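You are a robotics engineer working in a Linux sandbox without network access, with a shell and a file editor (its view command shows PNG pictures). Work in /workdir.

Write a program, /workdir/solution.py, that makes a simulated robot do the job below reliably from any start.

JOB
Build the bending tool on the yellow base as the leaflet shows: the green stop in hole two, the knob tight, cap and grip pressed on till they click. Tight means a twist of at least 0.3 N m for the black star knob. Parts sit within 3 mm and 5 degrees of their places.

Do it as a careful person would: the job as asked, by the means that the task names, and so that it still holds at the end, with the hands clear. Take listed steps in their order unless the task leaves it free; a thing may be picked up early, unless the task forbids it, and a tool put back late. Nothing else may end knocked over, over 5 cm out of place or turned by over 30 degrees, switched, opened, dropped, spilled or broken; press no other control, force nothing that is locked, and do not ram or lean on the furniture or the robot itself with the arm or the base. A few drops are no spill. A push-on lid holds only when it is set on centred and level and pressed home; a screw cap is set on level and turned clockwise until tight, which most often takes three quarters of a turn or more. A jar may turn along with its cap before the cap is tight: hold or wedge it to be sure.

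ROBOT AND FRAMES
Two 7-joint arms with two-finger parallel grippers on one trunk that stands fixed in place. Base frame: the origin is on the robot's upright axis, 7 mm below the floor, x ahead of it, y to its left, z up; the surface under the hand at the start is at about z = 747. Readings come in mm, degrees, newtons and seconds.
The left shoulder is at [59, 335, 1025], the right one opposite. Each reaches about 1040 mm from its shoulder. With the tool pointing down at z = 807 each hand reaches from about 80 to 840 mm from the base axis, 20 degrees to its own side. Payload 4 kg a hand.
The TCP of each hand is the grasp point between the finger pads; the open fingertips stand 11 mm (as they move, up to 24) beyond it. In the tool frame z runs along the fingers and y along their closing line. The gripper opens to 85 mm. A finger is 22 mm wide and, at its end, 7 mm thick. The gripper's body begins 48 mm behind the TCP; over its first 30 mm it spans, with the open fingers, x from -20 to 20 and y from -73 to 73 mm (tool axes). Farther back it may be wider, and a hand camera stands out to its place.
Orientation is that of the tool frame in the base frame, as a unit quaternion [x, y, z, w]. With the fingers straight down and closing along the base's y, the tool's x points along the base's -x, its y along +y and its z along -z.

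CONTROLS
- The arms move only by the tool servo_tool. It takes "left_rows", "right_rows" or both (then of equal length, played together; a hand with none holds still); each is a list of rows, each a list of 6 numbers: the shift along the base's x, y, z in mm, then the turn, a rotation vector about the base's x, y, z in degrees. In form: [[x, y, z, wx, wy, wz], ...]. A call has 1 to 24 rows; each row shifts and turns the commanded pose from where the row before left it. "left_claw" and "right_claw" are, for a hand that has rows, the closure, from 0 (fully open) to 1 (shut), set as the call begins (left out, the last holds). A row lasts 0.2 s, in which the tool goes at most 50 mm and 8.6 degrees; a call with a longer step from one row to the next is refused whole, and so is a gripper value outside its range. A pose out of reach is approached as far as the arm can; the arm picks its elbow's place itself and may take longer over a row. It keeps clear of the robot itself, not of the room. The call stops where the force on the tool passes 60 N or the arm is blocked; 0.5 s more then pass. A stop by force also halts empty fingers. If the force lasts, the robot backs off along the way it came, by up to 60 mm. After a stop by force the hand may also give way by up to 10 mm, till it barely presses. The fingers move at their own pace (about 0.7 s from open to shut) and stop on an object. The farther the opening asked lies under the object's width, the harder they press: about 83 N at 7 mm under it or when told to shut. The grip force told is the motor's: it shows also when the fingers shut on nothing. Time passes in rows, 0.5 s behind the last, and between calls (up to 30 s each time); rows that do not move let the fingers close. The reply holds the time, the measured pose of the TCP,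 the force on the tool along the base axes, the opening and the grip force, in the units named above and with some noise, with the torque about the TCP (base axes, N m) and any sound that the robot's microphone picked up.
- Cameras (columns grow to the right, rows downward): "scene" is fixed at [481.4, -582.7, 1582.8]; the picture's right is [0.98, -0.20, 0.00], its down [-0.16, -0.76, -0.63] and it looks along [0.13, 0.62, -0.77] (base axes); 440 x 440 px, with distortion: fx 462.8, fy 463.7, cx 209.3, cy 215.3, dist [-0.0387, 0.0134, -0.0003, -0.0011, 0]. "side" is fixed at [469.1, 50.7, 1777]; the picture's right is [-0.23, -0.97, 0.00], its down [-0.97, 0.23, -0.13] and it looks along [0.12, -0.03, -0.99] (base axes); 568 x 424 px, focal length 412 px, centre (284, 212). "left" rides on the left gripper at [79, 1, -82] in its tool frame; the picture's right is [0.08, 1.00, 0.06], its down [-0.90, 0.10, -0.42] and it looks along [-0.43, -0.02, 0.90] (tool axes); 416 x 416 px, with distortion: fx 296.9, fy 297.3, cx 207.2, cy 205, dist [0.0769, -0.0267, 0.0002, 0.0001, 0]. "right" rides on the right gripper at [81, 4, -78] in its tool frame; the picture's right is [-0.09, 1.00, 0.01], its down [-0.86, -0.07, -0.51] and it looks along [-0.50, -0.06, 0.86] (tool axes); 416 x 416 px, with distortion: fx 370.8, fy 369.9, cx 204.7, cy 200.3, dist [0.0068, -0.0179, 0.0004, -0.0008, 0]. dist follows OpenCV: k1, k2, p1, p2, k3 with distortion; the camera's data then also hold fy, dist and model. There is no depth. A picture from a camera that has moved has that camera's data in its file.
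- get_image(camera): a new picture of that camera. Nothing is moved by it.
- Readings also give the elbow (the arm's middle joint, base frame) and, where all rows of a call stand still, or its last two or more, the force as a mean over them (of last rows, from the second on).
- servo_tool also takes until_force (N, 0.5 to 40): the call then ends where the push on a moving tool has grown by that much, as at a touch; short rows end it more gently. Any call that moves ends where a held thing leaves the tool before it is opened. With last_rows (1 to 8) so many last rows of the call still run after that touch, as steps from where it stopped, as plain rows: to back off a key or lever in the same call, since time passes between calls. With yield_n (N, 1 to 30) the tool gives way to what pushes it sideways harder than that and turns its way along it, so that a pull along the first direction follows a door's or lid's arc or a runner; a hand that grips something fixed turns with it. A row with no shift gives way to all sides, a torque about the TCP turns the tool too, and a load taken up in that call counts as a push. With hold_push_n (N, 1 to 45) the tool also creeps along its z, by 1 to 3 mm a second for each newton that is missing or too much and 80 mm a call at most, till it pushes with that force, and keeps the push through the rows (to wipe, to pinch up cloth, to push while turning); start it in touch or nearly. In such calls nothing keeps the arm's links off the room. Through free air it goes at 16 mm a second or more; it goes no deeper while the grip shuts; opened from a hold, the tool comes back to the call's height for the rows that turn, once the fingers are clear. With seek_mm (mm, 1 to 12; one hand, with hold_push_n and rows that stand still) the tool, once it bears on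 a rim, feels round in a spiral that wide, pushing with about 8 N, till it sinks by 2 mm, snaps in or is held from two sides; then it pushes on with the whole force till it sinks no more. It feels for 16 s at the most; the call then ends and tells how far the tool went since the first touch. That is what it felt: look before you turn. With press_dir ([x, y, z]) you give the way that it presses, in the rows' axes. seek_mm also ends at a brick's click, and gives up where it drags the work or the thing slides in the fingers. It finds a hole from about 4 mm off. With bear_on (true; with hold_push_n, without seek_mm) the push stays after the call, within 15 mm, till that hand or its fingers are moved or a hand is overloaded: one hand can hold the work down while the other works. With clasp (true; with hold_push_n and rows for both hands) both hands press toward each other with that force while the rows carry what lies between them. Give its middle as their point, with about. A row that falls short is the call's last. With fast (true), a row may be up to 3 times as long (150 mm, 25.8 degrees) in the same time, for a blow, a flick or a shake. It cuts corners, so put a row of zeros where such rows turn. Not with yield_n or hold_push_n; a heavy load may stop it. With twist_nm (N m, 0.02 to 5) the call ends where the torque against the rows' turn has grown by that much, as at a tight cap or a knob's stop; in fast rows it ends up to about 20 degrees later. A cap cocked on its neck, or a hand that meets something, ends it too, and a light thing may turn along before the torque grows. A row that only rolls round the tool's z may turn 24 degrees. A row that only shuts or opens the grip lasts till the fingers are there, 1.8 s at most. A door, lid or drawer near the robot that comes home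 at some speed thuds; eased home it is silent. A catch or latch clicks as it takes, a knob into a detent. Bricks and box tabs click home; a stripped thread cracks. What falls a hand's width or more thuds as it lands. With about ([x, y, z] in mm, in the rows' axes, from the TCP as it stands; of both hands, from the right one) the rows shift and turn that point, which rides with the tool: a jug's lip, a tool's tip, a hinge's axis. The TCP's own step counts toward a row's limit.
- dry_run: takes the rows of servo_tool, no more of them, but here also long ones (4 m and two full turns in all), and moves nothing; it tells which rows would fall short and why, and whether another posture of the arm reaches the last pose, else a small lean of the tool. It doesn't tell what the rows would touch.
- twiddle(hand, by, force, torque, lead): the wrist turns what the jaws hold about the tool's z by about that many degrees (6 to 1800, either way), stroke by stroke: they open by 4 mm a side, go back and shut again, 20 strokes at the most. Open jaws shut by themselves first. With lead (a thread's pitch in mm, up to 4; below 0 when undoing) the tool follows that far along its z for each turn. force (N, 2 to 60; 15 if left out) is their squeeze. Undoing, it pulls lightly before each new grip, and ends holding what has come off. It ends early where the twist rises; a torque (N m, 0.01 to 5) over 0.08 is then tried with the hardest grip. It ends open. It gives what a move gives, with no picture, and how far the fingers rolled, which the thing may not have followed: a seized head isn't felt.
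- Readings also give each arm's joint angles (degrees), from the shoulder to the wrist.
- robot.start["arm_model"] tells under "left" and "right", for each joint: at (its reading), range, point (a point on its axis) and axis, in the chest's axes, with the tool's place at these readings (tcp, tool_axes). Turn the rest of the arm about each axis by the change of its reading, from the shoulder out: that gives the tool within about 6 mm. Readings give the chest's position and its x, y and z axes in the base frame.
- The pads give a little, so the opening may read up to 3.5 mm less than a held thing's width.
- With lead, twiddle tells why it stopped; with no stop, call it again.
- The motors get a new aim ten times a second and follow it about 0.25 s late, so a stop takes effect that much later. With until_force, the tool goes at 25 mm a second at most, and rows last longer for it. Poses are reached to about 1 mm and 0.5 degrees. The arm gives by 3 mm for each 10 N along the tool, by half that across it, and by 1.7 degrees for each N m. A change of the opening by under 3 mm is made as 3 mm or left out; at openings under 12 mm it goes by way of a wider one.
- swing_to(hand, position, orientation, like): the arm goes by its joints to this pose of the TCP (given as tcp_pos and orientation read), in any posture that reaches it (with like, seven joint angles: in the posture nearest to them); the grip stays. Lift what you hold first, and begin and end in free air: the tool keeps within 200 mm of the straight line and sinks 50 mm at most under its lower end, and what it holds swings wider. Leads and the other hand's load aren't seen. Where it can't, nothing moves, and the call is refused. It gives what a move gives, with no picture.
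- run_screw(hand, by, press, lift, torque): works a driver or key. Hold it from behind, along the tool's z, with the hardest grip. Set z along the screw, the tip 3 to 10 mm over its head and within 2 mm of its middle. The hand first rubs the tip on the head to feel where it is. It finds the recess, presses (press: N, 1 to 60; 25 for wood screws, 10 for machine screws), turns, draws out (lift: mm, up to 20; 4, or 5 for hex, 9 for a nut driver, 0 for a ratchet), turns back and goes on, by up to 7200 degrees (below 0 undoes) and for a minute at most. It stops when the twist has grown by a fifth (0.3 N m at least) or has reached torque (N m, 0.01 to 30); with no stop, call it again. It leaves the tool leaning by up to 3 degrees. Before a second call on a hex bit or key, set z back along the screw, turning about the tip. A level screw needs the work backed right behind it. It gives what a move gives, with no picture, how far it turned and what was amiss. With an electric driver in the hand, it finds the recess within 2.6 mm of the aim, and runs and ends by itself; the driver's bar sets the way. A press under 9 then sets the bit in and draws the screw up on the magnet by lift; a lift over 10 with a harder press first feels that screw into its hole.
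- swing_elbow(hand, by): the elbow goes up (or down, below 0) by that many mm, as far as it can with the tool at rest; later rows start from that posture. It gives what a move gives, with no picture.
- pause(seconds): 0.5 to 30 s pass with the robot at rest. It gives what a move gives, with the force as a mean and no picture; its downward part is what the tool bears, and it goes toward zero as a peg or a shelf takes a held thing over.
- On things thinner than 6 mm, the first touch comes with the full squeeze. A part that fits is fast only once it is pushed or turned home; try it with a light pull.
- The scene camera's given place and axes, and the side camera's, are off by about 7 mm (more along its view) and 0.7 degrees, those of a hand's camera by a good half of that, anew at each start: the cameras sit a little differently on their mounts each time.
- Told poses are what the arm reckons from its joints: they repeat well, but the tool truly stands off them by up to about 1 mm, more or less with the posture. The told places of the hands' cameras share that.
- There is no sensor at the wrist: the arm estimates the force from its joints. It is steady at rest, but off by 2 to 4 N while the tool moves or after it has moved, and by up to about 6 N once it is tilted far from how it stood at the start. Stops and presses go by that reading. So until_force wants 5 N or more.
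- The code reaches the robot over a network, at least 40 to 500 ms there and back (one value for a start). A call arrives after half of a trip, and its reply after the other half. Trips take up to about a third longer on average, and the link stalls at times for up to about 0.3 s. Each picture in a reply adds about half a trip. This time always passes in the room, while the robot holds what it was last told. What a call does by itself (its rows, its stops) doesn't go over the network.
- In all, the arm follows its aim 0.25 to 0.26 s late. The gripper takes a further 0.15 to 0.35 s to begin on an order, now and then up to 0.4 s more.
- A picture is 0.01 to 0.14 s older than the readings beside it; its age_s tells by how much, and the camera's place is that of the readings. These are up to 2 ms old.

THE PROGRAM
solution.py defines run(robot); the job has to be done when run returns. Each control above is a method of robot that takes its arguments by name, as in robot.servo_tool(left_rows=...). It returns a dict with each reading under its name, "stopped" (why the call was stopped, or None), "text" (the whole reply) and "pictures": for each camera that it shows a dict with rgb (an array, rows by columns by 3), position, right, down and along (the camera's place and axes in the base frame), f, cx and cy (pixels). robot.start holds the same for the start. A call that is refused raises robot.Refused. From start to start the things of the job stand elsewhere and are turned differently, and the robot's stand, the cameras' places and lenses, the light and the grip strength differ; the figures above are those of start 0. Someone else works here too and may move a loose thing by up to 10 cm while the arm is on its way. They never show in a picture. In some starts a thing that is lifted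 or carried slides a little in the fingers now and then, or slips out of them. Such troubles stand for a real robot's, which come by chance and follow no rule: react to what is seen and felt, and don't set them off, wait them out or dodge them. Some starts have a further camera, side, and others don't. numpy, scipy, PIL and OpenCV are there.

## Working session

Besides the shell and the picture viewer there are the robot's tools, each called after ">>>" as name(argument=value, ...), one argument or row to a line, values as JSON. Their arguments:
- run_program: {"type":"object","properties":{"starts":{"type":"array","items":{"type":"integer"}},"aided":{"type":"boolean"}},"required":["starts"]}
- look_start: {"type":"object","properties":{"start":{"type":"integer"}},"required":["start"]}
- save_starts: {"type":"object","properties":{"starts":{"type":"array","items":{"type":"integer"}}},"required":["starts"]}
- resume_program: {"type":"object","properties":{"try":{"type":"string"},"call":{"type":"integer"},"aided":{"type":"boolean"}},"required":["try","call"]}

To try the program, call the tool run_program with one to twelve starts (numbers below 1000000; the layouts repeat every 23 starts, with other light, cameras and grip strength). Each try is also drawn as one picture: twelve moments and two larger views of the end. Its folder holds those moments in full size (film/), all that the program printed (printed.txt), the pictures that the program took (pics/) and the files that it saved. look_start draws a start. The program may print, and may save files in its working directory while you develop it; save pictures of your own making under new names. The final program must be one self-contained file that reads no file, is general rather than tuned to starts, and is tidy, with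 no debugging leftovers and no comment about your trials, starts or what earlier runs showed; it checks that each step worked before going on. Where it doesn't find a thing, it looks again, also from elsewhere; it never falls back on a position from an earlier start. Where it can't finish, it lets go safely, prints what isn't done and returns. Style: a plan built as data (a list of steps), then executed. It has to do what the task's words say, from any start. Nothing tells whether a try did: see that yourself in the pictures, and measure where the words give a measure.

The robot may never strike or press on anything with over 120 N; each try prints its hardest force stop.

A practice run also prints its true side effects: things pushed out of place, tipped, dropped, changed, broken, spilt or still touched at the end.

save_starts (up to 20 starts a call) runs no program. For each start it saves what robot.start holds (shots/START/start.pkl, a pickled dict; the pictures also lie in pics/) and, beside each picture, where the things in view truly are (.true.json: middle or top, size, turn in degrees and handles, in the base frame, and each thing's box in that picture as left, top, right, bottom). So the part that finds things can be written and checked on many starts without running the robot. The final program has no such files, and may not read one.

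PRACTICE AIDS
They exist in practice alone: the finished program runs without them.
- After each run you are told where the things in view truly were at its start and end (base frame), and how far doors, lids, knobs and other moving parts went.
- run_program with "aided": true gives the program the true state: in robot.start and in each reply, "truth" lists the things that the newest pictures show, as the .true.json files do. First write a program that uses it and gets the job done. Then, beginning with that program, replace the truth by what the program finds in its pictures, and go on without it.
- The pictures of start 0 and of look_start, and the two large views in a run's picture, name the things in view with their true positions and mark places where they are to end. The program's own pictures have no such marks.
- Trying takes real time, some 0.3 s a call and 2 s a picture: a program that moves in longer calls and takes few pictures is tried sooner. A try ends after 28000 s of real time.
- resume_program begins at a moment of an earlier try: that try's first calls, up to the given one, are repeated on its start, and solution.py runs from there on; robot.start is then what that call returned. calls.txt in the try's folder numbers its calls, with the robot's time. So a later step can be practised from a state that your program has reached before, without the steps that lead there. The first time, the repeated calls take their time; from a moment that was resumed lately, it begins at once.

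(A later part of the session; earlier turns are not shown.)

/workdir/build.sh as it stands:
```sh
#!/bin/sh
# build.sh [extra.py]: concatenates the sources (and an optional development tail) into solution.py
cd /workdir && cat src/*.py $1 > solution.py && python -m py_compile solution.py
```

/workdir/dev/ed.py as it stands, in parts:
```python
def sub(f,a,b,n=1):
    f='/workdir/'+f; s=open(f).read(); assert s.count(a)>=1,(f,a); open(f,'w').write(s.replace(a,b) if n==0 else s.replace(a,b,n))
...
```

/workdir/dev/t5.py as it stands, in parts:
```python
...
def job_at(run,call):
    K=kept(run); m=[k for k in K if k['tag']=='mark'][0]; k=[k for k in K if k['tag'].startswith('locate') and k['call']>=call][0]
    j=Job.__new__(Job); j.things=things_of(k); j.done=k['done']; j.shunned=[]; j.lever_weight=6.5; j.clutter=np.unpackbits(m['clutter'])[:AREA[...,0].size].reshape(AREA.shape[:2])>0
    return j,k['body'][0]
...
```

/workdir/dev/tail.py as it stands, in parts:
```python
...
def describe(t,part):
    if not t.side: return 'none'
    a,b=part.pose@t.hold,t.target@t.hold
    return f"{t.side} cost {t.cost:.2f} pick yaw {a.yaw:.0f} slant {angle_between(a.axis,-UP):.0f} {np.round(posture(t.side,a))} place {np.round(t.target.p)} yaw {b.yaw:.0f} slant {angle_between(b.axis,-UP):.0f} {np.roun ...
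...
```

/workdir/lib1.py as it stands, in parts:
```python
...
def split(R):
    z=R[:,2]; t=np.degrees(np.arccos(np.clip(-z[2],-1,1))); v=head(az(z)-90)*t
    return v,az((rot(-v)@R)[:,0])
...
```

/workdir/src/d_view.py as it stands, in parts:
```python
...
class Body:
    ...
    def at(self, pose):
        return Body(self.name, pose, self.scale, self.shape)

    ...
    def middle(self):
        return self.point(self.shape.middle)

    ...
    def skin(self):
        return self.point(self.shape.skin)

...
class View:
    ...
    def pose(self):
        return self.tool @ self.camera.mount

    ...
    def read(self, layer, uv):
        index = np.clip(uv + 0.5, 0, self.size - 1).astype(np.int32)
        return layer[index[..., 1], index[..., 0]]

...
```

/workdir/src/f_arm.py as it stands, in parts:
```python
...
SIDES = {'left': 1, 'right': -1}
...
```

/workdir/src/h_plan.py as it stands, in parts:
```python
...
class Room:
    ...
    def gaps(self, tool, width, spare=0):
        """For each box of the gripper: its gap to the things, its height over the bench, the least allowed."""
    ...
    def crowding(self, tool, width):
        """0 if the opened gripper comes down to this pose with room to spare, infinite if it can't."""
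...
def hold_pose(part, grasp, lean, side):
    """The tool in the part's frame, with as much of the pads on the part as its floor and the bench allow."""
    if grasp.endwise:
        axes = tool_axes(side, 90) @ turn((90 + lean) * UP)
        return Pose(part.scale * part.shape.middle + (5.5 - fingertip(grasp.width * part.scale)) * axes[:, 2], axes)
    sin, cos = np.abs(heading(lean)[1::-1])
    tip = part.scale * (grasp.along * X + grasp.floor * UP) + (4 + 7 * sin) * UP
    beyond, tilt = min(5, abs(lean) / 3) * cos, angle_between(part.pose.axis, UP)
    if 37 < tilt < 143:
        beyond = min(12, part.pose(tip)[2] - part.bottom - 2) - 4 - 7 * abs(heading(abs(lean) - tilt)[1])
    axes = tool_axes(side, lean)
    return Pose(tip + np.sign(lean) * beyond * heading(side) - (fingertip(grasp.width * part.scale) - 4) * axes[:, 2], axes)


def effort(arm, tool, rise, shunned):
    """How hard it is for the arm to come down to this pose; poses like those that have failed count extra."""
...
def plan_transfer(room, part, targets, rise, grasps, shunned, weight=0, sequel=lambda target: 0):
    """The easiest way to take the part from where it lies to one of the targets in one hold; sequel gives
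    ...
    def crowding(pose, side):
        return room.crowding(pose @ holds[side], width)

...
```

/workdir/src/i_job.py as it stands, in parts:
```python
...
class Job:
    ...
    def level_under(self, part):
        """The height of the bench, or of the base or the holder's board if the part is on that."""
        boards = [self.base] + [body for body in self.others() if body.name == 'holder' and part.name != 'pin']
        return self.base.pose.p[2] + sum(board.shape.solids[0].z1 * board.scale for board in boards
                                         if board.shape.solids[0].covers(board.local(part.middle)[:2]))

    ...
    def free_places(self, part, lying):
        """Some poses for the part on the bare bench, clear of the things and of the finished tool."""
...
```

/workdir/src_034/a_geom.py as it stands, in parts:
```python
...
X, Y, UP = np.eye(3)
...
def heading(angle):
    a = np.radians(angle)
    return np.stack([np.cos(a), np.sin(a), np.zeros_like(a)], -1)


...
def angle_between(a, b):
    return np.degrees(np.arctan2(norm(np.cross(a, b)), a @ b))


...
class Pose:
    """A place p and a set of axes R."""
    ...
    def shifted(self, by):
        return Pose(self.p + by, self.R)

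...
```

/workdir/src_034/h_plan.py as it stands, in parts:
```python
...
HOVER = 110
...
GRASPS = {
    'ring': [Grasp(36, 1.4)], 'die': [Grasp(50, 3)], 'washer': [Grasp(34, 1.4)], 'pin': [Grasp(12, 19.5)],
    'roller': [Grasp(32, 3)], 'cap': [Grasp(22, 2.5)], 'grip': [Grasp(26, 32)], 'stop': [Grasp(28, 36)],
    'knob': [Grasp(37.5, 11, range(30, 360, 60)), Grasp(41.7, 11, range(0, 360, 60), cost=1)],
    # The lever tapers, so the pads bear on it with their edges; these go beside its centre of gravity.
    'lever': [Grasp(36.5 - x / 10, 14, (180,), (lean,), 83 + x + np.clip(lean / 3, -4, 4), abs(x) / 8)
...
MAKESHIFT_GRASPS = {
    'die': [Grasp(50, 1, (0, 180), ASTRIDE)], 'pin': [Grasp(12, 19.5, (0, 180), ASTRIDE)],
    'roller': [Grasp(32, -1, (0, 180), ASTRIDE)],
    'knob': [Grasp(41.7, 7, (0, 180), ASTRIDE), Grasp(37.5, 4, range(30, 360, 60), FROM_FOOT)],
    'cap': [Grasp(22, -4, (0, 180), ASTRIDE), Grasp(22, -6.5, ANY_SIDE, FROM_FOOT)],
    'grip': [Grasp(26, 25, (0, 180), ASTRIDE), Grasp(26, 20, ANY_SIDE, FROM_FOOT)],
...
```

```bash
cd /workdir && cat src/g_find.py src/c_parts.py
```

```text
# ---------------------------------------------------------------- finding things

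# How a thing may lie: the tilt of its axis, its height over the bench, and the turns worth trying.
ONCE, ROUND, FINE = (0,), range(0, 360, 12), range(0, 360, 4)
USUAL_WAYS = {
    'holder': [(0, 0, FINE[:45])], 'rest': [(0, 0, FINE[:45])], 'stand': [(0, 0, FINE[:45])],
    'ring': [(0, 8, ONCE), (0, 2, ONCE)], 'washer': [(0, 8, ONCE), (0, 2, ONCE)], 'lever': [(3, 2, FINE)],
    'die': [(0, 0, ONCE)], 'knob': [(0, 0, ROUND[:5])], 'pin': [(0, 1, ONCE)], 'roller': [(0, 0, ONCE)],
    'cap': [(0, 0, ONCE)], 'grip': [(90, 0, ROUND[:15])], 'stop': [(0, 0, ONCE)],
}
LYING = {'lever': 4.7, 'die': 90, 'knob': 90, 'pin': 103.5, 'roller': 90, 'cap': 90, 'grip': 90, 'stop': 90}
TUMBLED_WAYS = {
    'die': [(90, 0, ROUND[:15])], 'knob': [(180, 0, ROUND[:5]), (59, 0, ROUND), (90, 0, ROUND)],
    'pin': [(103.5, 0, ROUND)], 'roller': [(90, 0, ROUND[:15])], 'cap': [(90, 0, ROUND[:15])],
    'grip': [(0, 0, ONCE), (180, 0, ONCE)], 'stop': [(90, 0, ROUND), (180, 0, ONCE)],
}


def all_ways(name):
    """How a part may lie after a fall, on the bench or on the base."""
    ways = USUAL_WAYS[name] + TUMBLED_WAYS.get(name, [])
    return list(dict.fromkeys(ways + [(tilt, PLATE, yaws) for tilt, _, yaws in ways]))


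def least_score(name):
    return {'pin': 0.17, 'roller': 0.25}.get(name, 0.33)


def laid(name, scale, tilt, yaw, spot):
    """The thing with its middle over the spot and its lowest point at the spot's height."""
    body = Body(name, Pose(R=turn(yaw * UP) @ turn(tilt * Y)), 1.0 if name == 'stand' else scale)
    return body.at(body.pose.shifted(spot - np.r_[body.middle[:2], body.bottom]))


def overlay(views, layers, z):
    """The mean of the views' layers over the work area at height z."""
    total = sum(view.from_above(layer, z) for view, layer in zip(views, layers))
    return total / (sum(view.from_above(view.clear, z) for view in views) + 0.2)


def edginess(views, z):
    return overlay(views, [cv2.blur(np.abs(view.grain) * view.clear, (21, 21)) * view.clear for view in views], z)


def footprint(body):
    cells = np.rint((body.skin - body.middle)[:, :2] / CELL).astype(int)
    half = np.abs(cells).max(0) + 2
    mask = np.zeros(2 * half + 1, np.float32)
    mask[tuple((cells + half).T)] = 1
    mask = cv2.morphologyEx(mask, cv2.MORPH_CLOSE, np.ones((3, 3)))
    return mask / mask.sum()


def cells_under(bodies, level=-np.inf):
    """Where in the work area these bodies reach above the level."""
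    mask = np.zeros(AREA.shape[:2], np.uint8)
    for body in bodies:
        for solid in body.shape.solids:
            rims = body.point([[*xy, z] for xy in solid.ring for z in (solid.z0, solid.z1)])
            if rims[:, 2].max() > level:
                cells = np.rint((rims[:, :2] - AREA[0, 0]) / CELL)[:, ::-1]
                cv2.fillConvexPoly(mask, cv2.convexHull(cells.astype(np.int32)), 1)
    return mask > 0


def edge_scores(body, views, shifts=np.zeros((1, 3))):
    """How well the body's edges show in the views, for each of these small shifts of it."""
    total, weight = np.zeros(len(shifts)), 0.3
    for view in views:
        if view.sees(body):
            points, ways = body.edges(view.pose.p)
            points, ways = (a[::len(a) // 70 + 1] for a in (points, ways))
            along = unit(view.project(points + 0.1 * ways) - view.project(points)) @ [1, -1j]
            uv = view.project(points + shifts[:, None])
            clear = view.read(view.clear, uv)
            total += np.mean((view.read(view.grain, uv) * along ** 2).real * clear, 1)
            weight += clear.mean(1)
    return total / weight


def scan(body, views, merit):
    """Tries the body on all cells of some merit; gives (score, merit, body) for the best of each patch."""
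    cells = np.argwhere(merit > 0)
    patches = (cells // 20) @ [1000, 1]
    for patch in np.unique(patches):
        index = tuple(cells[patches == patch].T)
        shifts = np.c_[AREA[index] - body.middle[:2], np.zeros(len(index[0]))]
        centre = shifts.mean(0)
        scores = edge_scores(body.at(body.pose.shifted(centre)), views, shifts - centre) * merit[index]
        yield scores.max(), merit[index][scores.argmax()], body.at(body.pose.shifted(shifts[scores.argmax()]))


def grooves(grip, views):
    """How plainly the grooves, 7 mm apart, show on the half taken for the grip's open end."""
    heights, total = np.arange(9.5, 30.5, 0.5), 0
    for view in views:
        facing = bearing(grip.local(view.pose.p)) + np.arange(-45, 46, 5)
        uv = view.project(grip.point(13 * heading(facing) + heights[:, None, None] * UP))
        if view.read(view.clear, uv).all():
            light = view.read(view.tint, uv)[..., 0].mean(1)
            light -= np.polyval(np.polyfit(heights, light, 2), heights)
            total += abs(light @ np.exp(2j * np.pi * heights / 7))
    return total


def socket(cap, views):
    """How plainly a hole shows in the face taken for the cap's open end."""
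    hole = Body('hole', cap.pose, cap.scale, Shape(rod(8, -0.5, 0.5)))
    return sum(ramp(cap.pose.axis @ unit(cap.pose.p - view.pose.p), 0.15, 0.5) * (edge_scores(hole, [view])[0] - 0.25)
               for view in views)


def fit_lying(body, views, roll=0, pitch=0, others=()):
    return fit(body, views, (5, 5, 3), (roll, pitch, 8), others, (7, 5, 3, 2.5), Pose(body.middle, turn(body.pose.yaw * UP)))


def fit_lever(lever, views):
    """Fits the loose lever; its spigot tells best how far it has rolled."""
    def rolled(angle):
        return lever.at(lever.pose.turned(angle * lever.pose.R[:, 0], lever.point(LEVER_TOP * UP)))

    def merit(seen, share):
        return share + edge_scores(Body('spigot', seen.pose, seen.scale, Shape(seen.shape.prisms[2])), views)[0]

    lever, _ = fit_lying(lever, views, 6, 6)
    lever, _ = max((fit_lying(rolled(angle), views, 6, 6) for angle in range(-20, 21, 10)), key=lambda pair: merit(*pair))
    roll = np.degrees(lever.pose.R[2, 1])
    return fit_lying(rolled(-roll), views, 0, 6) if abs(roll) < 2.2 else fit_lying(lever, views, 6, 6)


def slant(body):
    """How far the body is tilted from the nearest way in which it would rest by itself."""
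    return min(abs(angle_between(body.pose.axis, UP) - tilt) for tilt, _, _ in all_ways(body.name))


def tumbled(part):
    """Whether the part lies otherwise than it usually does."""
    tilt = angle_between(part.pose.axis, UP)
    return part.name != 'lever' and min(tilt, abs(tilt - USUAL_WAYS[part.name][0][0])) > 4


def fit_loose(body, views, props=()):
    """Fits a thing that lies loose, seen from several sides; it may lean on one of the props."""
    views = [view for view in views if view.sees(body)]
    if body.name == 'lever':
        return fit_lever(body, views)
    props = [prop for prop in props if gap(body, prop) < 10]
    body, share = fit_lying(body, views, others=props)
    if props:
        guesses = [body.at(body.pose.turned(angle * heading(side), body.middle).shifted(angle / 5 * UP))
                   for angle in (12, 35) for side in range(0, 360, 45)]
        leaning, more = max((fit_lying(guess, views, 12, 12, props) for guess in guesses), key=lambda pair: pair[1])
        if slant(body) > 1 or slant(leaning) > 5 and more > share + 0.08 and min(gap(leaning, prop) for prop in props) < 4:
            body, share = leaning, more
    if body.name == 'cap' or body.name == 'grip' and abs(body.pose.axis[2]) < 0.8:
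        reverse = body.at(body.pose.turned(180 * body.pose.R[:, 1], body.middle))
        body = max(body, reverse, key=lambda way: (socket if body.name == 'cap' else grooves)(way, views))
        return fit_lying(body, views, others=props)
    return body, share


def fit_held(part, view, play=10):
    """Fits the load as it may have slid along the pads by up to the play. The lever may also have tipped;
    of the small parts only the slide across the line of sight can be told."""
    slides = np.arange(-play, play + 0.1, 0.5)
    if part.name == 'lever':
        frame = Pose(part.point(BALANCE), part.pose.R)
        shifts, tips = [(x, 0, z / 2) for x in slides[slides < 4][::2] for z in slides[slides < 6][::3]], np.arange(-6, 10, 0.75)
        freedom = (0.2 + play / 5, 0.2, 0.2 + play / 5), (0, 3, 0.3)
    else:
        frame, shifts, tips, freedom = view.sightline, slides[:, None] * X, ONCE, ((2, 0.2, 0), (0, 0, 0))
    shifts = np.array(shifts) @ frame.R.T
    guesses = [part.pose.turned(tip * frame.R[:, 1], frame.p) for tip in tips]
    scores = np.array([edge_scores(part.at(guess), [view], shifts) - norm(shifts) / 50 for guess in guesses])
    which, shift = np.unravel_index(scores.argmax(), scores.shape)
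    return fit(part.at(guesses[which].shifted(shifts[shift])), [view], *freedom, reaches=(4, 3, 2.5), frame=frame)


def reddest_turn(lever, views, shifts=np.zeros((1, 3))):
    """The turn about its hub with which the lever, at any of these shifts, covers most of the red in the views."""
    layers = [view.colour('red') for view in views]

    def redness(angle):
        skin = lever.at(lever.pose.turned(angle * UP, lever.pose.p)).skin[::5] + shifts[:, None]
        return np.max(sum(view.read(layer, view.project(skin)).sum(1) for view, layer in zip(views, layers)))

    return max(range(-180, 180, 2), key=redness)


def fit_on_seat(part, entry, views, others):
    """Fits a part that is on its seat, or up to entry above it."""
    lifts, yaws, droops, tilt = np.arange(0, entry, 1.5)[:, None] * UP, ROUND[:5] if part.name == 'knob' else ONCE, ONCE, 0
    if part.name == 'lever':
        yaws, droops, tilt = reddest_turn(part, views, lifts[::5]) + np.arange(-8, 8.1, 0.8), range(1, 15, 2), 2
    guesses = [part.at(part.pose @ Pose(R=turn(yaw * UP) @ turn(droop * Y))) for yaw in yaws for droop in droops]
    scores = np.array([edge_scores(guess, views, lifts) - lifts[:, 2] / 1000 for guess in guesses])
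    which, lift = np.unravel_index(scores.argmax(), scores.shape)
    return fit(guesses[which].at(guesses[which].pose.shifted(lifts[lift])), views, (1, 1, 3), (tilt, tilt, 5), others, (7, 5, 3, 2.5))


def fit_hanging(base, views):
    """Fits the lever as it hangs aslant from the thread of the post."""
    def turned_to_red(lever):
        return lever.at(lever.pose.turned(reddest_turn(lever, views) * UP, lever.pose.p))

    guesses = [Body('lever', Pose(base.point((SHOULDER + droop / 5) * UP), turn(droop * Y)), base.scale) for droop in range(17, 38, 4)]
    return max((fit_loose(turned_to_red(guess), views) for guess in guesses), key=lambda pair: pair[1])


def candidates(name, ways, views, base, known, fallen, count=6):
    """The likeliest poses of the thing, each as (score, body)."""
    layers = [view.colour(COLOURS[name]) for view in views]
    bench, found, best = base.pose.p[2], [], []
    seen = (norm(AREA - base.pose.p[:2]) < 560) & (sum(view.from_above(view.clear, bench) for view in views) > 1.5)
    for tilt, height, yaws in ways:
        free = seen & ~cells_under([body for body in known if COLOURS.get(body.name) != 'wood'], bench + height + 3)
        bodies = [laid(name, base.scale, tilt, yaw, (bench + height) * UP) for yaw in yaws]
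        z = np.median(bodies[0].skin[:, 2])
        colour, edgy = overlay(views, layers, z) * free, edginess(views, z)
        masks = [footprint(body) for body in bodies]
        covers = [cv2.filter2D(np.float32(colour), -1, mask) for mask in masks]
        least = 0.2
        if len(yaws) > 5 and COLOURS[name] != 'steel':
            least = np.maximum(0.4, 0.9 * ndimage.maximum_filter(np.max(covers, 0), max(masks[0].shape) // 2))
        for body, mask, cover in zip(bodies, masks, covers):
            if (cover > least).any():
                likely = (cover > least) & (cv2.filter2D(edgy, -1, mask) > 0.08)
                found += scan(body, views, np.sqrt(cover * likely))
    for _, merit, body in sorted(found, key=lambda item: -item[0]):
        if len(best) < count and all(norm(body.pose.p - other.pose.p) > 15 for _, other in best):
            best.append((merit, body))
    fitted = [(merit, *fit_loose(body, views, known if fallen else ())) for merit, body in best]
    return [(merit * np.sqrt(share * max(0, edge_scores(body, views)[0])), body) for merit, body, share in fitted]


def gap(a, b):
    return cKDTree(b.skin).query(a.skin[::3])[0].min()


def overlap(a, b):
    """Whether two bodies take up much of the same room."""
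    def inside(body, other):
        points = other.local(body.skin[::5])
        return np.any([s.covers(points[:, :2]) & (points[:, 2] > s.z0 + 1) & (points[:, 2] < s.z1 - 1)
                       for s in other.shape.solids], 0).mean()
    return max(inside(a, b), inside(b, a)) > 0.15 or \
        ('wood' not in (COLOURS.get(a.name), COLOURS.get(b.name)) and norm((a.middle - b.middle)[:2]) < 14)


def find_things(ways, views, base, known, fallen=False):
    """Finds the things named in ways beside the known bodies; where two claim a place, the likelier gets it."""
    claims = [claim for name in ways for claim in candidates(name, ways[name], views, base, known, fallen)]
    found = {}
    for score, body in sorted(claims, key=lambda claim: -claim[0]):
        if body.name not in found and score > least_score(body.name) \
                and not any(overlap(body, other) for other in [*known, *found.values()]):
            found[body.name] = body
            body.score = score  # DEV
    return found


def spot_base(views, z):
    """Roughly where the yellow base is."""
    yellow = ndimage.gaussian_filter(overlay(views, [view.colour('yellow') ** 2 for view in views], z), 45 / CELL)
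    return np.r_[AREA.reshape(-1, 2)[yellow.argmax()], z]


def measure_base(spot, views):
    """The base as seen from near by; None if that isn't the base."""
    prisms = SHAPES['base'].prisms
    views = [view for view in views if view.read(view.clear, view.project(spot))]
    disc = calibrate(Body('base', Pose(spot - PLATE * UP), 1.0, Shape(*prisms[:3])), views, (24, 24, 16, 12, 8, 6))
    marks = Body('base', disc.pose, disc.scale, Shape(*prisms[3:9]))
    pose = max((Pose(disc.pose.p, turn(yaw * UP)) for yaw in FINE), key=lambda p: edge_scores(marks.at(p), views[-8:])[0])
    base = calibrate(Body('base', pose, disc.scale), views, (8, 6, 4, 3, 2.5, 2.5))
    return base if edge_scores(marks.at(base.pose), views)[0] > 0.5 else None


def find_leaflet(views, base):
    """The leaflet, which leans back behind the base and about square to it."""
    offset = (AREA - base.pose.p[:2]) @ base.pose.R[:2, :2]
    behind = 1.0 * (np.abs(offset - [30, 280]) < [130, 70]).all(2)
    guesses = [Body('leaflet', Pose(base.pose.p, turn(yaw * UP) @ base.pose.R @ turn(60 * X)), 1.0)
               for yaw in np.arange(-6, 6.1, 1.5)]
    _, _, leaflet = max((hit for guess in guesses for hit in scan(guess, views, behind)), key=lambda hit: hit[0])
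    return fit(leaflet, views, (5, 5, 0), (0, 0, 2), reaches=(8, 6, 4, 3), frame=Pose(leaflet.pose.p))[0]


# ---------------------------------------------------------------- the kit, at its nominal size

PLATE, SHOULDER, POST_TOP, PITCH = 20, 74, 94.5, 1.5
HOLES = {number: 55 * heading(angle) for number, angle in ((1, 150), (2, 190), (3, 230))}
BOLTS = [60 * heading(angle) for angle in (105, 45, -60)]
LEVER_TOP, ROLLER_SEAT, SPIGOT, SPIGOT_TOP = 22, 52, 175, 62
HEEL, BALANCE = -22 * X + LEVER_TOP * UP, 71 * X + 20 * UP


def lever_outline():
    ends = np.vstack([circle(22), circle(13, (SPIGOT, 0))]).astype(np.float32)
    return cv2.convexHull(ends)[:, 0].astype(float)


SHAPES = {
    'base': Shape(rod(150, 0, PLATE), rod(16, PLATE, SHOULDER), rod(9, SHOULDER, POST_TOP),
                  *(bore(11.4, 0, PLATE, at) for at in HOLES.values()),
                  *(rod(17.8, PLATE, PLATE + 1.5, at) for at in BOLTS),
                  *(rod(14.4, PLATE + 1.5, PLATE + 6, at) for at in BOLTS)),
    'ring': Shape(rod(36, 0, 8), bore(16.2, 0, 8)),
    'lever': Shape(rod(36, 0, 14), Prism(lever_outline(), 14, LEVER_TOP),
                   rod(12, LEVER_TOP, SPIGOT_TOP, (SPIGOT, 0), bevel=0.6),
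                   bore(15.8, 0, LEVER_TOP), bore(11.8, 14, LEVER_TOP, (ROLLER_SEAT, 0))),
    'die': Shape(rod(50, 0, 6.5), rod(44, 6.5, 17.5), rod(50, 17.5, 24), bore(15.6, 0, 24)),
    'washer': Shape(rod(34, 0, 6), bore(10.4, 0, 6)),
    'knob': Shape(rod(23.5, 0, 12.5), Prism(circle(18.4 - 2.45 * np.cos(np.radians(np.arange(0, 360, 3) * 6))), 12.5, 24),
                  bore(17, 0, 24), bore(10, 0, 24)),
    'pin': Shape(rod(12, 0, 14), rod(22, 14, 17), rod(12, 17, 37.5), rod(7.6, 37.5, 47)),
    'roller': Shape(rod(32, 0, 20), bore(11.8, 0, 20)),
    'cap': Shape(rod(22, 0, 14, bevel=0.6)),
    'grip': Shape(rod(25.8, 0, 68.3), rod(19, 68.3, 72)),
    'stop': Shape(rod(11.6, 0, 14), rod(28, 14, 68, bevel=0.4)),
    'holder': Shape(block(224, 84, 0, 3), block(99, 35, 3, 17), *(bore(13, 3, 17, (x, 0)) for x in (-32, 32)),
                    *(rod(9, 3, 13, (x, 0)) for x in (-88, 88))),
    'rest': Shape(block(106, 16, 0, 6), *(block(14, 52, 0, 18, (x, 0)) for x in (-60, 60))),
    'stand': Shape(block(170, 76, 0, 4), block(170, 50, 4, 30), *(rod(15, 30, 163, (x, 0)) for x in (-58, 0, 58)),
                   *(rod(8, 163, 177, (x, 0)) for x in (-58, 0, 58))),
    'leaflet': Shape(block(420, 306, -1, 0, (0, 153))),
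}
COLOURS = {'base': 'yellow', 'ring': 'yellow', 'lever': 'red', 'die': 'black', 'washer': 'steel', 'knob': 'black',
           'pin': 'steel', 'roller': 'steel', 'cap': 'blue', 'grip': 'black', 'stop': 'green',
           'holder': 'wood', 'rest': 'wood', 'stand': 'wood'}
```

```bash
cd /workdir && cat src/f_arm.py; cat dev/t5.py; cat dev/t_search.py; cat dev/x_drop.py
```

```text
# ---------------------------------------------------------------- arms

SIDES = {'left': 1, 'right': -1}
SHOULDERS = {side: np.array([59, 335 * sign, 1025]) for side, sign in SIDES.items()}
UPPER_ARM, FOREARM, WRIST = 421, 314.4, 309.5
PARKED_JOINTS = [-50, 20, -28, 85, 10, 78, 0]
FINGER_GAP, WIDE_OPEN = 5, 85


class Setback(Exception):
    """A step did not go as planned."""


def tool_axes(facing, lean=0):
    """Fingers down, the camera on the side toward facing, the fingers leaning toward that side."""
    return turn(heading(facing - 90) * lean) @ turn(facing * UP) @ np.diag([1., -1, -1])


def limbs(side, tool):
    """Roughly where the elbow and the wrist are, from the shoulder, at this pose of the tool."""
    wrist = tool.p - WRIST * tool.axis - SHOULDERS[side]
    ahead, outward = unit(wrist), unit([-wrist[1], wrist[0], 0]) * SIDES[side]
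    aside = unit(unit(UP - ahead * ahead[2]) + 0.27 * outward)
    along = min((UPPER_ARM ** 2 - FOREARM ** 2 + wrist @ wrist) / (2 * norm(wrist)), UPPER_ARM - 1)
    return along * ahead + np.sqrt(UPPER_ARM ** 2 - along ** 2) * aside, wrist


def posture(side, tool):
    """Roughly, at this pose of the tool: the arm's stretch, its upper arm's slope, its wrist's twist, bend and roll."""
    elbow, wrist = limbs(side, tool)
    forearm = unit(wrist - elbow)
    fold = unit(forearm * (elbow @ forearm) - elbow) @ unit(tool.axis - forearm * (tool.axis @ forearm))
    cosines = fold, forearm @ tool.axis, unit(wrist)[2], unit(wrist) @ elbow / UPPER_ARM
    twist, bend, dip, spread = np.degrees(np.arccos(np.clip(cosines, -1, 1)))
    return norm(wrist), 90 - dip + spread, twist, bend, bearing(forearm @ tool.R)


def strain(side, tool):
    """0 for a pose that is easy for the arm, 1 at the edge of what it can do, infinite beyond."""
    stretch, slope, twist, bend, roll = posture(side, tool)
    from_other_arm = norm((tool(-WRIST * UP) - SHOULDERS[side] * [1, -1, 1])[:2])
    worst = max(0, (stretch - 660) / 68, (360 - stretch) / 70, (slope - 74) / 16, (twist - 50) / 55,
                (40 - bend) / 22, (bend - 90) / 20, (abs(roll) - 70) / 75, (290 - from_other_arm) / 120)
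    return worst ** 2 if worst <= 1 else np.inf


def moment(side, tool, weight):
    """The shoulder's load in N m, with this weight in the hand."""
    elbow, wrist = limbs(side, tool)
    return norm((19.4 * elbow + 19.1 * wrist + (10.2 + weight) * (tool.p - SHOULDERS[side]))[:2]) / 1000


def way(side, start, goal, pace=45, roll=None):
    """Poses along the straight way, a row apart; the wrist rolls the way round that its range allows."""
    leans = [swing(-UP, pose.axis) for pose in (start, goal)]
    first, last = (bearing(turn(-lean) @ pose.R[:, 0]) for lean, pose in zip(leans, (start, goal)))
    tipping = norm(leans[1] - leans[0])

    def spun(spin):
        count = int(max(norm(goal.p - start.p) / pace, (np.hypot(tipping, spin) + tipping / 2) / 8.4)) + 1
        return [Pose(start.p + t * (goal.p - start.p),
                     turn(leans[0] + t * (leans[1] - leans[0])) @ tool_axes(first + t * spin))
                for t in np.linspace(0, 1, count + 1)]

    poses = spun(wrap(last - first))
    rolls = ([] if roll is None else [roll]) + [posture(side, pose)[-1] for pose in poses]
    laps = round((rolls[-1] - rolls[0] - wrap(np.diff(rolls)).sum()) / 360)
    return spun(wrap(last - first) + 360 * laps) if laps else poses


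def rows_along(poses):
    return [[*(b.p - a.p), *turn_vector(b.R @ a.R.T)] for a, b in zip(poses, poses[1:])]


class Hand:
    """An arm with its gripper and camera; load is the part that it holds, in the tool frame."""

    def __init__(self, robot, side):
        self.robot, self.side, self.reply = robot, side, robot.start
        self.aim, self.load, self.bias, self.last_seen, self.sounds = self.tool, None, None, None, ''
        self.camera = Camera(robot.start['pictures'].get(side) or self.picture(), self.tool)
        self.parking = Pose([430, 560 * SIDES[side], 1060], tool_axes(30 * SIDES[side]))

    def reading(self, name):
        return np.array(self.reply[f'{self.side}_{name}'], float)

    @property
    def tool(self):
        return Pose(self.reading('tcp_pos'), Rotation.from_quat(self.reading('orientation')).as_matrix())

    @property
    def opening(self):
        return float(self.reading('gripper_width'))

    @property
    def roll(self):
        return -SIDES[self.side] * self.reading('joint angles')[6]

    @property
    def touched(self):
        return 'as much as was asked' in (self.reply['stopped'] or '')

    @property
    def laden(self):
        return bool(self.load) and self.reading('grip_force') > 1.5 and self.opening > 5

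    def carried(self, tool=None):
        return self.load.at((tool or self.tool) @ self.load.pose)

    def note(self, reply):
        self.reply = reply
        self.sounds += f" {reply.get('heard') or ''}"

    def picture(self):
        return self.robot.get_image(camera=self.side)['pictures'][self.side]

    def look(self):
        self.rest()
        return View(self.picture(), self.camera, self.opening)

    def rest(self, seconds=0.5):
        self.note(self.robot.pause(seconds=seconds))

    def twist(self, samples=6):
        """The mean torque about the upright."""
        total = 0
        for _ in range(samples):
            self.rest()
            total += self.reading('torque')[2]
        return total / samples

    def send(self, rows, **options):
        """Plays the rows; tells whether they ran to their end."""
        for first in range(0, len(rows), 24):
            options[f'{self.side}_rows'] = np.array(rows[first:first + 24], float).tolist()
            self.note(self.robot.servo_tool(**options))
            if self.reply['stopped'] or 'out of reach' in self.reply['text']:
                self.aim = self.tool
                return False
        return True

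    def move(self, goal, pace, **options):
        """Goes straight to the goal, more slowly if the arm can't keep up; tells whether it touched nothing."""
        start, line = self.aim, unit(goal.p - self.aim.p)
        ended = self.send(rows_along(way(self.side, start, goal, pace, self.roll)), **options)
        if ended:
            self.aim = goal
        elif self.touched:
            self.aim = Pose(start.p + line * (line @ (self.tool.p - start.p)), self.tool.R)
        elif 'was blocked;' in self.reply['text'] and pace > 4 and norm(self.reading('ft_force')) < 15:
            return self.move(goal, pace / 3, **options)
        else:
            raise Setback(f"the {self.side} hand was stopped ({self.reply['stopped'] or 'out of reach'})")
        return ended

    def go(self, goal, pace=45, **options):
        """Moves through free air."""
        if not self.move(goal, pace, **options):
            raise Setback(f'the {self.side} hand touched something')
        self.allow_for_sag()

    def allow_for_sag(self):
        """In free air: lets later moves make up for how far the arm hangs off its aim."""
        aim, tool = self.aim, self.tool
        self.aim = Pose((aim.p + tool.p) / 2, turn(turn_vector(tool.R @ aim.R.T) / 2) @ aim.R)

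    def lower(self, goal, force=8):
        """Goes down to the goal or until it touches, and eases off; gives how far above the goal it got."""
        self.move(goal, 2, until_force=force)
        reached = self.tool.p[2]
        if reached > self.aim.p[2] + 1:
            self.move(self.aim.shifted((reached - self.aim.p[2]) * UP), 10)
        return reached - goal.p[2]

    def push_down(self, force):
        self.send(np.zeros((6, 6)), hold_push_n=force, press_dir=[0, 0, -1])
        self.aim = self.tool

    def unwind(self):
        """From free air: parks the arm in its usual posture if it has wound itself up at the shoulder."""
        joints = self.reading('joint angles')
        if joints[1] < 0 or np.abs(joints - PARKED_JOINTS).max() > 45:
            log('UNWIND', self.side, joints)  # DEV
            self.note(self.robot.swing_to(hand=self.side, position=self.parking.p.tolist(), like=PARKED_JOINTS,
                                          orientation=Rotation.from_matrix(self.parking.R).as_quat().tolist()))
            self.aim = self.tool
        log('   parked', self.side, self.reading('joint angles'))  # DEV

    def open_to(self, opening):
        self.send(np.zeros((1, 6)), **{f'{self.side}_claw': float(np.clip(1 - opening / WIDE_OPEN, 0, 1))})

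    def let_go(self):
        self.open_to(self.opening + 2 * FINGER_GAP)
        self.aim, self.load = self.tool, None
# t5.py RUN CALL ...: plans for the part of the first locate at/after that call
exec(open('/workdir/dev/kept.py').read()); exec(open('/workdir/dev/tail.py').read())
def job_at(run,call):
    K=kept(run); m=[k for k in K if k['tag']=='mark'][0]; k=[k for k in K if k['tag'].startswith('locate') and k['call']>=call][0]
    j=Job.__new__(Job); j.things=things_of(k); j.done=k['done']; j.shunned=[]; j.lever_weight=6.5; j.clutter=np.unpackbits(m['clutter'])[:AREA[...,0].size].reshape(AREA.shape[:2])>0
    return j,k['body'][0]
for run,call in zip(sys.argv[1::2],sys.argv[2::2]):
    j,n=job_at(run,int(call)); t0=time.time(); p=j.things[n]
    if n!='lever': j.things[n]=p.at(p.pose.shifted((j.level_under(p)-p.skin[:,2].min())*UP))
    j.locate=lambda n:None; j.put_down=lambda t:None
    def pick(n,t): j.things[n]=j.things[n].at(t.target); print(f'    w {t.width:.0f} -> tilt {angle_between(t.target.axis,UP):.0f}')
    j.pick=pick; print(run,n); j.set_aside(STEPS[n])
    print('  fit',describe(j.plan_fitting(STEPS[n],j.things[n]),j.things[n])[:20],f'{time.time()-t0:.0f}s')
# replays the searches of runs
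exec(open('/workdir/dev/kept.py').read())
import os,re
for d in sorted(sum((glob.glob('/workdir/runs/'+a) for a in sys.argv[2:]),[])):
    run=os.path.basename(d)
    for k in kept(run):
        if k['tag'].startswith('search_') and re.search(sys.argv[1],f"{k['tag']}@{k['call']}"):
            n=k['tag'][7:]; V=views_of(k); T=things_of(k); t0=time.time(); t=k['truth'][n]
            C=sorted(candidates(n,all_ways(n),V,T['base'],list(T.values()),True),key=lambda c:-c[0])
            C=[c for c in C if not any(overlap(c[1],o) for o in T.values())][:3]
            q=T['base'].local(t['centre'])
            print(run[-7:],n,k['call'],len(V),f"true tilt {t['tilt']} r {norm(q[:2]):.0f} z {q[2]:.0f} |",*[f"{s:.2f} d{norm(b.middle-t['centre']):.0f} t{angle_between(b.pose.axis,UP):.0f} |" for s,b in C],f'{time.time()-t0:.0f}s',flush=True)


# fault injection: lets go of parts on the way, or lays them on their side first
_travel,_bring,_jinit=Job.travel,Job.bring,Job.__init__
FAULTS={}
def _ji(self,robot):
    _jinit(self,robot)
    rng=DEV['rng']=np.random.default_rng(int(abs(robot.start['left_tcp_pos'][0]*10+robot.start['right_tcp_pos'][1]*1000)))
    names=['ring','lever','die','washer','knob','pin','roller','cap','grip','stop']
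    for n in rng.choice(names,6,replace=False,p=np.array([1,1,1,1,1.6,1.6,1.2,2,1.2,1])/12.6):
        FAULTS[str(n)]=str(rng.choice({'die':['drop','lie'],'knob':['drop','lie','flip'],'pin':['drop','lie'],'roller':['drop','lie'],'cap':['drop','lie','flip']}.get(n,['drop'])))
    log('FAULTS',FAULTS)
def _tr(self,goal):
    h=self.hand
    if h.load and FAULTS.get(h.load.name)=='drop' and DEV.get('inserting'):
        del FAULTS[h.load.name]; route=plan_route(self.room(),h,goal)
        poses=[h.aim]+[p for a,b in zip([h.aim]+route,route) for p in way(h.side,a,b,20)[1:]]
        far=[i for i,p in enumerate(poses) if norm((h.carried(p).middle-h.carried(goal).middle)[:2])>70]
        k=int(DEV['rng'].uniform(0.3,1)*max(far,default=0)); rows=rows_along(poses)
        if k>3: h.send(rows[:k-3])
        h.send(rows[max(k-3,0):k+1],**{h.side+'_claw':float(max(0,1-(h.opening+14)/85))}); h.rest(1)
        log('INJECT drop',h.load.name,h.tool.p); raise Setback('injected')
    _travel(self,goal)
_insert=Job.insert
def _in(self,step,target):
    DEV['inserting']=True
    try: _insert(self,step,target)
    finally: DEV['inserting']=False
def _br(self,step):
    n=step.part; mode=FAULTS.get(n)
    if mode in('lie','flip'):
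        del FAULTS[n]
        for stage in range(1+(mode=='flip')):
            self.locate(n); part=self.things[n]; places=self.free_places(part,stage==0)
            if stage: places=[p.turned(180*Y,part.at(p).middle) for p in places]
            t=plan_transfer(self.room(n),part,places,HOVER,GRASPS[n]+MAKESHIFT_GRASPS[n],[])
            log('INJECT',mode,stage,n,describe(t,part))
            if not t.side: break
            self.pick(n,t); self.put_down(t.target); self.lose(n)
        raise Setback('injected')
    _bring(self,step)
Job.travel,Job.bring,Job.__init__,Job.insert=_tr,_br,_ji,_in
```

```bash
cd /workdir && cat dev/tail.py; cat lg sm dev/ed.py; cat src/a_geom.py
```

```text
# ---- development harness
import pickle, time, traceback
np.set_printoptions(precision=2, suppress=True, linewidth=220)
TRUE_NAMES={'bar stop':'stop','thrust ring':'ring','bending lever':'lever','forming die':'die','thick washer':'washer','roller pin':'pin','steel roller':'roller','black star knob':'knob','pin cap':'cap','lever grip':'grip'}
DEV=dict(truth={},kept=[],calls=0,t=0,pics={})
LOG=open('log.txt','w') if __name__!='__main__' else None
def log(*a): print(f"[{DEV['calls']} {DEV['t']:.0f}s]",*[f'{x:.2f}' if isinstance(x,(float,np.floating)) else x for x in a],file=LOG,flush=True)
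def off(b,R=np.eye(3)):
    t=DEV['truth'].get(b.name)
    if t is None: return ''
    return f"err {np.round((b.middle-t['centre'])@R,1)} tilt {t.get('tilt')}"
def mark(job,step):
    log('== step',len(job.done),step.part); keep('mark',job,[]); DEV['kept'][-1].update(clutter=np.packbits(job.clutter),lost=dict(job.lost))
def describe(t,part):
    if not t.side: return 'none'
    a,b=part.pose@t.hold,t.target@t.hold
    return f"{t.side} cost {t.cost:.2f} pick yaw {a.yaw:.0f} slant {angle_between(a.axis,-UP):.0f} {np.round(posture(t.side,a))} place {np.round(t.target.p)} yaw {b.yaw:.0f} slant {angle_between(b.axis,-UP):.0f} {np.round(posture(t.side,b))}"
def plain(b): return b and (b.name,b.pose.p,b.pose.R,b.scale)
def keep(tag,job,views,body=None):
    DEV['kept'].append(dict(tag=tag,call=DEV['calls'],things=[plain(b) for b in job.things.values()],body=plain(body),load=plain(job.hand.load),side=job.hand.side,done=list(job.done),truth=dict(DEV['truth']),
        views=[(v.number,[s for s,h in job.hands.items() if h.camera is v.camera][0],v.opening) for v in views],
        cams={s:(h.camera.told.p,h.camera.told.R,h.camera.mount.p,h.camera.mount.R,np.median(h.camera.casts,0)) for s,h in job.hands.items()}))
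_view_init=View.__init__
def _init(self,picture,camera,opening):
    _view_init(self,picture,camera,opening); self.number=DEV['calls']; DEV['pics'][self.number]={k:v for k,v in picture.items() if k!='rgb'}
    DEV['pics'][self.number]['png']=cv2.imencode('.png',picture['rgb'])[1]
View.__init__=_init
class Spy:
    def __init__(s,r): s.r=r; s.start=r.start; s.Refused=r.Refused
    def __getattr__(s,n):
        def call(**k):
            o=getattr(s.r,n)(**k); DEV['calls']+=1; DEV['t']=o.get('t',DEV['t'])
            if n=='get_image':
                for t in o.get('truth') or []:
                    if t['name'] in TRUE_NAMES: DEV['truth'][TRUE_NAMES[t['name']]]=t
            st=o.get('stopped')
            if st and 'asked' not in st:
                h='left' if 'left hand' in st else 'right'; log('!! stopped',st,*[o.get(h+'_'+n) for n in ('tcp_pos','ft_force','torque','joint angles')])
            if o.get('heard'): log('!! heard',o['heard'])
            if n!='dry_run' and 'out of reach' in o['text']: log('!! reach',[l for l in o['text'].split('\n') if 'reach' in l or 'joint angles' in l])
            return o
        return call
_run=run
def restore(robot,run,call):
    k=[k for k in pickle.load(open(f'/workdir/runs/{run}/kept.pkl','rb'))['kept'] if k['tag']=='mark' and k['call']==call][0]
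    job=Job(robot); job.things={n:Body(n,Pose(p,R),s) for n,p,R,s in k['things']}; job.done=k['done']; job.lost=k['lost']; job.hand=job.hands[k['side']]
    job.clutter=np.unpackbits(k['clutter'])[:AREA[...,0].size].reshape(AREA.shape[:2])>0; DEV['calls']+=call
    for s,c in k['cams'].items(): h=job.hands[s]; h.camera.told=Pose(c[0],c[1]); h.camera.mount=Pose(c[2],c[3]); h.camera.casts=[c[4]]*50
    return job
def run(robot):
    t=time.process_time()
    try: _run(Spy(robot))
    except Exception: log(traceback.format_exc()); print(traceback.format_exc()[-150:])
    log('cpu',time.process_time()-t)
    pickle.dump(dict(kept=DEV['kept'],pics=DEV['pics']),open('kept.pkl','wb'))
#!/bin/sh
# lg RUN FROM TO [exclude-regex]: condensed log between two call numbers
awk -v a=$2 -v b=$3 '{c=substr($1,2)+0; if ($1 !~ /^\[/ || (c>=a && c<=b)) print}' /workdir/runs/$1/log.txt | grep -Ev "${4:-zzzz}" | sed -E 's/ +/ /g; s/\[ /[/g; s/ \]/]/g; s/^\[([0-9]+) [0-9]+s\]/\1/; s/; the commanded pose is now the measured one//g' | cut -c1-${W:-170}
#!/bin/sh
# sm RUNPREFIX: the notable lines of each start's log
for d in /workdir/runs/$1_*; do r=$(basename $d); echo "## $r $(grep cpu $d/log.txt)"; /workdir/lg $r 0 9999 | grep -E "SETB|!! (st|re|heard t|heard c)|HEAVY|heel|SLID|poke (1|6|15) |aside|found|askew|Error|File|press\+" | cut -c1-${W:-120}; done
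def sub(f,a,b,n=1):
    f='/workdir/'+f; s=open(f).read(); assert s.count(a)>=1,(f,a); open(f,'w').write(s.replace(a,b) if n==0 else s.replace(a,b,n))
def cut(f,a,b,new):
    """replace from the start of a up to the start of b"""
    f='/workdir/'+f; s=open(f).read(); i=s.index(a); j=s.index(b,i+1) if b else len(s); open(f,'w').write(s[:i]+new+s[j:])
import functools
import itertools
from typing import NamedTuple

import cv2
import numpy as np
from scipy import ndimage
from scipy.spatial import cKDTree
from scipy.spatial.transform import Rotation

# ---------------------------------------------------------------- geometry (mm, degrees)

X, Y, UP = np.eye(3)


def norm(v):
    return np.linalg.norm(v, axis=-1)


def unit(v):
    v = np.asarray(v, float)
    return v / (norm(v)[..., None] + 1e-12)


def wrap(angle, period=360):
    return (angle + period / 2) % period - period / 2


def ramp(value, zero, one):
    return np.clip((value - zero) / (one - zero), 0, 1)


def heading(angle):
    a = np.radians(angle)
    return np.stack([np.cos(a), np.sin(a), np.zeros_like(a)], -1)


def bearing(v):
    return np.degrees(np.arctan2(v[..., 1], v[..., 0]))


def angle_between(a, b):
    return np.degrees(np.arctan2(norm(np.cross(a, b)), a @ b))


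def turn(vector):
    return cv2.Rodrigues(np.radians(np.asarray(vector, float)))[0]


def turn_vector(matrix):
    return Rotation.from_matrix(matrix).as_rotvec(degrees=True)


def swing(a, b):
    """The rotation vector of the least turn that takes direction a to direction b."""
    return unit(np.cross(a, b)) * angle_between(a, b)


class Pose:
    """A place p and a set of axes R."""

    def __init__(self, p=(0, 0, 0), R=None):
        self.p = np.array(p, float)
        self.R = np.eye(3) if R is None else R

    def __call__(self, points):
        return np.asarray(points, float) @ self.R.T + self.p

    def __matmul__(self, other):
        return Pose(self(other.p), self.R @ other.R)

    def inv(self):
        return Pose(-self.p @ self.R, self.R.T)

    def shifted(self, by):
        return Pose(self.p + by, self.R)

    def turned(self, vector, about):
        R = turn(vector)
        return Pose(about + R @ (self.p - about), R @ self.R)

    @property
    def axis(self):
        return self.R[:, 2]

    @property
    def yaw(self):
        return bearing(self.R[:, 0])
```

```bash
cd /workdir && export OMP_NUM_THREADS=1 && ./build.sh dev/tail.py && cat dev/kept.py && cat > dev/t6.py <<'EOF'
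exec(open('/workdir/dev/t5.py').read().split('for run,call')[0])
j,n=job_at(sys.argv[1],int(sys.argv[2])); p=j.things[n]
p=j.things[n]=p.at(p.pose.shifted((j.level_under(p)-p.skin[:,2].min())*UP))
print(n,p.pose.p,angle_between(p.pose.axis,UP),p.scale)
room=j.room(n); grasps=GRASPS[n]+MAKESHIFT_GRASPS[n]
places=j.free_places(p,True); print(len(places))
t0=time.time(); t=plan_transfer(room,p,places,HOVER,grasps,[]); print('no sequel',describe(t,p),time.time()-t0)
for g in grasps:
  for lean in g.leans:
    res=[]
    for arm in SIDES:
      for side in g.sides:
        h=hold_pose(p,g,lean,side); e=effort(arm,p.pose@h,HOVER,[])
        if e<np.inf: res.append((e,room.crowding(p.pose@h,g.width*p.scale)))
    if res: 
        r2=[]
        for pl in places[:20]:
          for arm in SIDES:
            for side in g.sides:
              h=hold_pose(p,g,lean,side); e=effort(arm,pl@h,HOVER,[])
              if e<np.inf: r2.append((e,room.crowding(pl@h,g.width*p.scale),room.gaps(pl@h,g.width*p.scale,5)[1].round(1)))
        print(g.width,g.floor,lean,len(res),min(a+b for a,b in res),len(r2),min((a+b for a,b,c in r2),default=None), min(r2,key=lambda r:r[0])[2] if r2 else '')
for pl in places[:6]:
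    m=p.at(pl); up=Pose([*m.middle[:2],room.bench]); t0=time.time()
    print(describe(plan_transfer(room,m,[up],HOVER,grasps,[]),m),time.time()-t0)
EOF
python dev/t6.py 035_start27 1089
```

```text
exec(open('/workdir/dev/common.py').read())
def body(t): return t and Body(t[0],Pose(t[1],t[2]),t[3])
def kept(run):
    D=pickle.load(open(glob.glob(f'/workdir/runs/{run}/kept.pkl')[0],'rb'))
    for k in D['kept']: k['pics']=D['pics']
    return D['kept']
def views_of(k):
    cams={}
    for s,c in k['cams'].items():
        cam=cams[s]=Camera.__new__(Camera); cam.told=Pose(c[0],c[1]); cam.mount=Pose(c[2],c[3]); cam.casts=[c[4]]*50
    return [View(dict(k['pics'][n],rgb=cv2.imdecode(k['pics'][n]['png'],1)),cams[s],o) for n,s,o in k['views']]
def things_of(k): return {t[0]:body(t) for t in k['things']}
cap [646.95 -95.51 752.56] 179.99999999992548 0.9451180623776821
50
no sequel none 5.48389196395874
22 2.5 60 1 inf 167 inf [  0.1   5.9  31.5  50.1  59.9  92.2 111.7  41.5 109.6]
22 -4 66 3 inf 189 0.32152386436274877 [  1.3   7.2  35.2  54.6  65.5  99.8 114.1  55.8 125.1]
22 -4 78 3 inf 201 0.057200333814193635 [  3.8   9.8  41.6  61.8  74.8 110.6 115.5  82.6 152.3]
22 -4 90 4 inf 183 0.01035204204241941 [  6.4  12.4  46.4  66.4  81.1 115.1 112.1 106.1 173.1]
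22 -4 102 9 inf 194 0.05761820556579596 [  3.8   9.8  41.6  61.8  74.8 110.6  97.8 111.7 176.2]
22 -4 114 11 inf 162 0.2014153838186627 [  1.3   7.2  35.2  54.6  65.5  99.8  79.6 112.7 171.9]
22 -4 -114 7 inf 210 0.3215238643627492 [  1.3   7.2  35.2  54.6  65.5  99.8 114.1  55.8 125.1]
22 -4 -102 6 inf 209 0.05720033381419364 [  3.8   9.8  41.6  61.8  74.8 110.6 115.5  82.6 152.3]
22 -4 -90 1 inf 170 0.00683839520548748 [  6.4  12.4  46.4  66.4  81.1 115.1 112.1 106.1 173.1]
22 -4 -78 1 inf 155 0.05444170099061152 [  3.8   9.8  41.6  61.8  74.8 110.6  97.8 111.7 176.2]
22 -4 -66 1 inf 145 0.3230249476998544 [  1.3   7.2  35.2  54.6  65.5  99.8  79.6 112.7 171.9]
22 -7.5 132 15 inf 131 inf [ -2.    3.3  23.2  39.4  47.1  72.9  46.7 105.8 152.2]
22 -7.5 -132 14 1.101768716788419 186 inf [ -2.    3.3  23.2  39.4  47.1  72.9 103.6  12.1  75.3]
22 -7.5 144 16 0.9286357813056368 111 inf [ -3.6   1.   14.1  27.1  32.5  49.   22.5  95.8 131.1]
22 -7.5 -144 16 0.5636545622347301 152 inf [ -3.6   1.   14.1  27.1  32.5  49.   91.2 -17.5  38.1]
14.0 0 0 4 inf 176 0.006838395205487296 [  4.9  10.9  44.9  64.9  79.8 113.8 110.8 104.8 171.8]
14.0 0 180 4 inf 166 0.006838395205487296 [  4.9  10.9  44.9  64.9  79.8 113.8 110.8 104.8 171.8]
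right cost 3.38 pick yaw -60 slant 42 [501.  35.  32.  50. -45.] place [440. -61. 739.] yaw 135 slant 48 [566.  28.  26.  68. 139.] 1.134099006652832
none 1.2523481845855713
none 0.9691269397735596
right cost 2.62 pick yaw -30 slant 30 [693.  18.  14.  76. -71.] place [404. 237. 739.] yaw 135 slant 60 [669.  12.  46.  74. 124.] 0.8116085529327393
left cost 3.83 pick yaw 150 slant 30 [483.  41.  88.  19. -89.] place [563. -76. 739.] yaw 45 slant 60 [692.   8.  69.  93. 129.] 0.6596229076385498
none 0.7817258834838867
```

```bash
cd /workdir && export OMP_NUM_THREADS=1 && python - <<'EOF'
exec(open('dev/ed.py').read())
sub('src/h_plan.py',"    sin, cos = np.abs(heading(lean)[1::-1])\n","    cos, sin, _ = np.maximum(heading(abs(lean)), 0)\n")
EOF
./build.sh dev/tail.py && (python dev/t5.py 035_start27 1089 035_start31 915 & python dev/t5.py 035_start32 1170; wait) 2>&1 | cut -c1-200
```

```text
035_start27 cap
[0 0s] aside cap inf left cost 7.50 pick yaw 31 slant 48 [674.  16.  68.  73. 117.] place [504. 165. 750.] yaw 90 slant 42 [449.  38.  48.  37.  41.]
035_start32 cap
[0 0s] aside cap inf right cost 7.67 pick yaw 104 slant 48 [674.  16.  41.  33.  83.] place [400.  54. 756.] yaw 120 slant 42 [624.  25.  45.  87.  30.]
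    w 21 -> tilt 90
[0 0s] aside cap inf left cost 2.85 pick yaw -90 slant 30 [565.  34.  40.  71. -27.] place [ 477. -117.  739.] yaw 45 slant 60 [696.   7.  65.  99. 133.]
    w 22 -> tilt 90
[0 0s] aside cap inf right cost 2.80 pick yaw -60 slant 30 [490.  41.  25.  37. -68.] place [374. 377. 745.] yaw 120 slant 60 [661.  13.  59.  53. 117.]
    w 22 -> tilt 0
  fit left cost 0.23 pick  111s
    w 21 -> tilt 0
  fit left cost 0.12 pick  110s
035_start31 cap
[0 0s] aside cap inf left cost 7.42 pick yaw 19 slant 48 [682.  15.  67.  75. 115.] place [ 454. -159.  754.] yaw 30 slant 42 [699.  13.  22.  86.  60.]
    w 20 -> tilt 90
[0 0s] aside cap inf left cost 2.55 pick yaw -150 slant 30 [630.  27.  49.  69. -57.] place [ 429. -371.  743.] yaw -120 slant 60 [ 696.    7.   53.   61. -109.]
    w 20 -> tilt 0
  fit right cost 0.24 pick 95s
```

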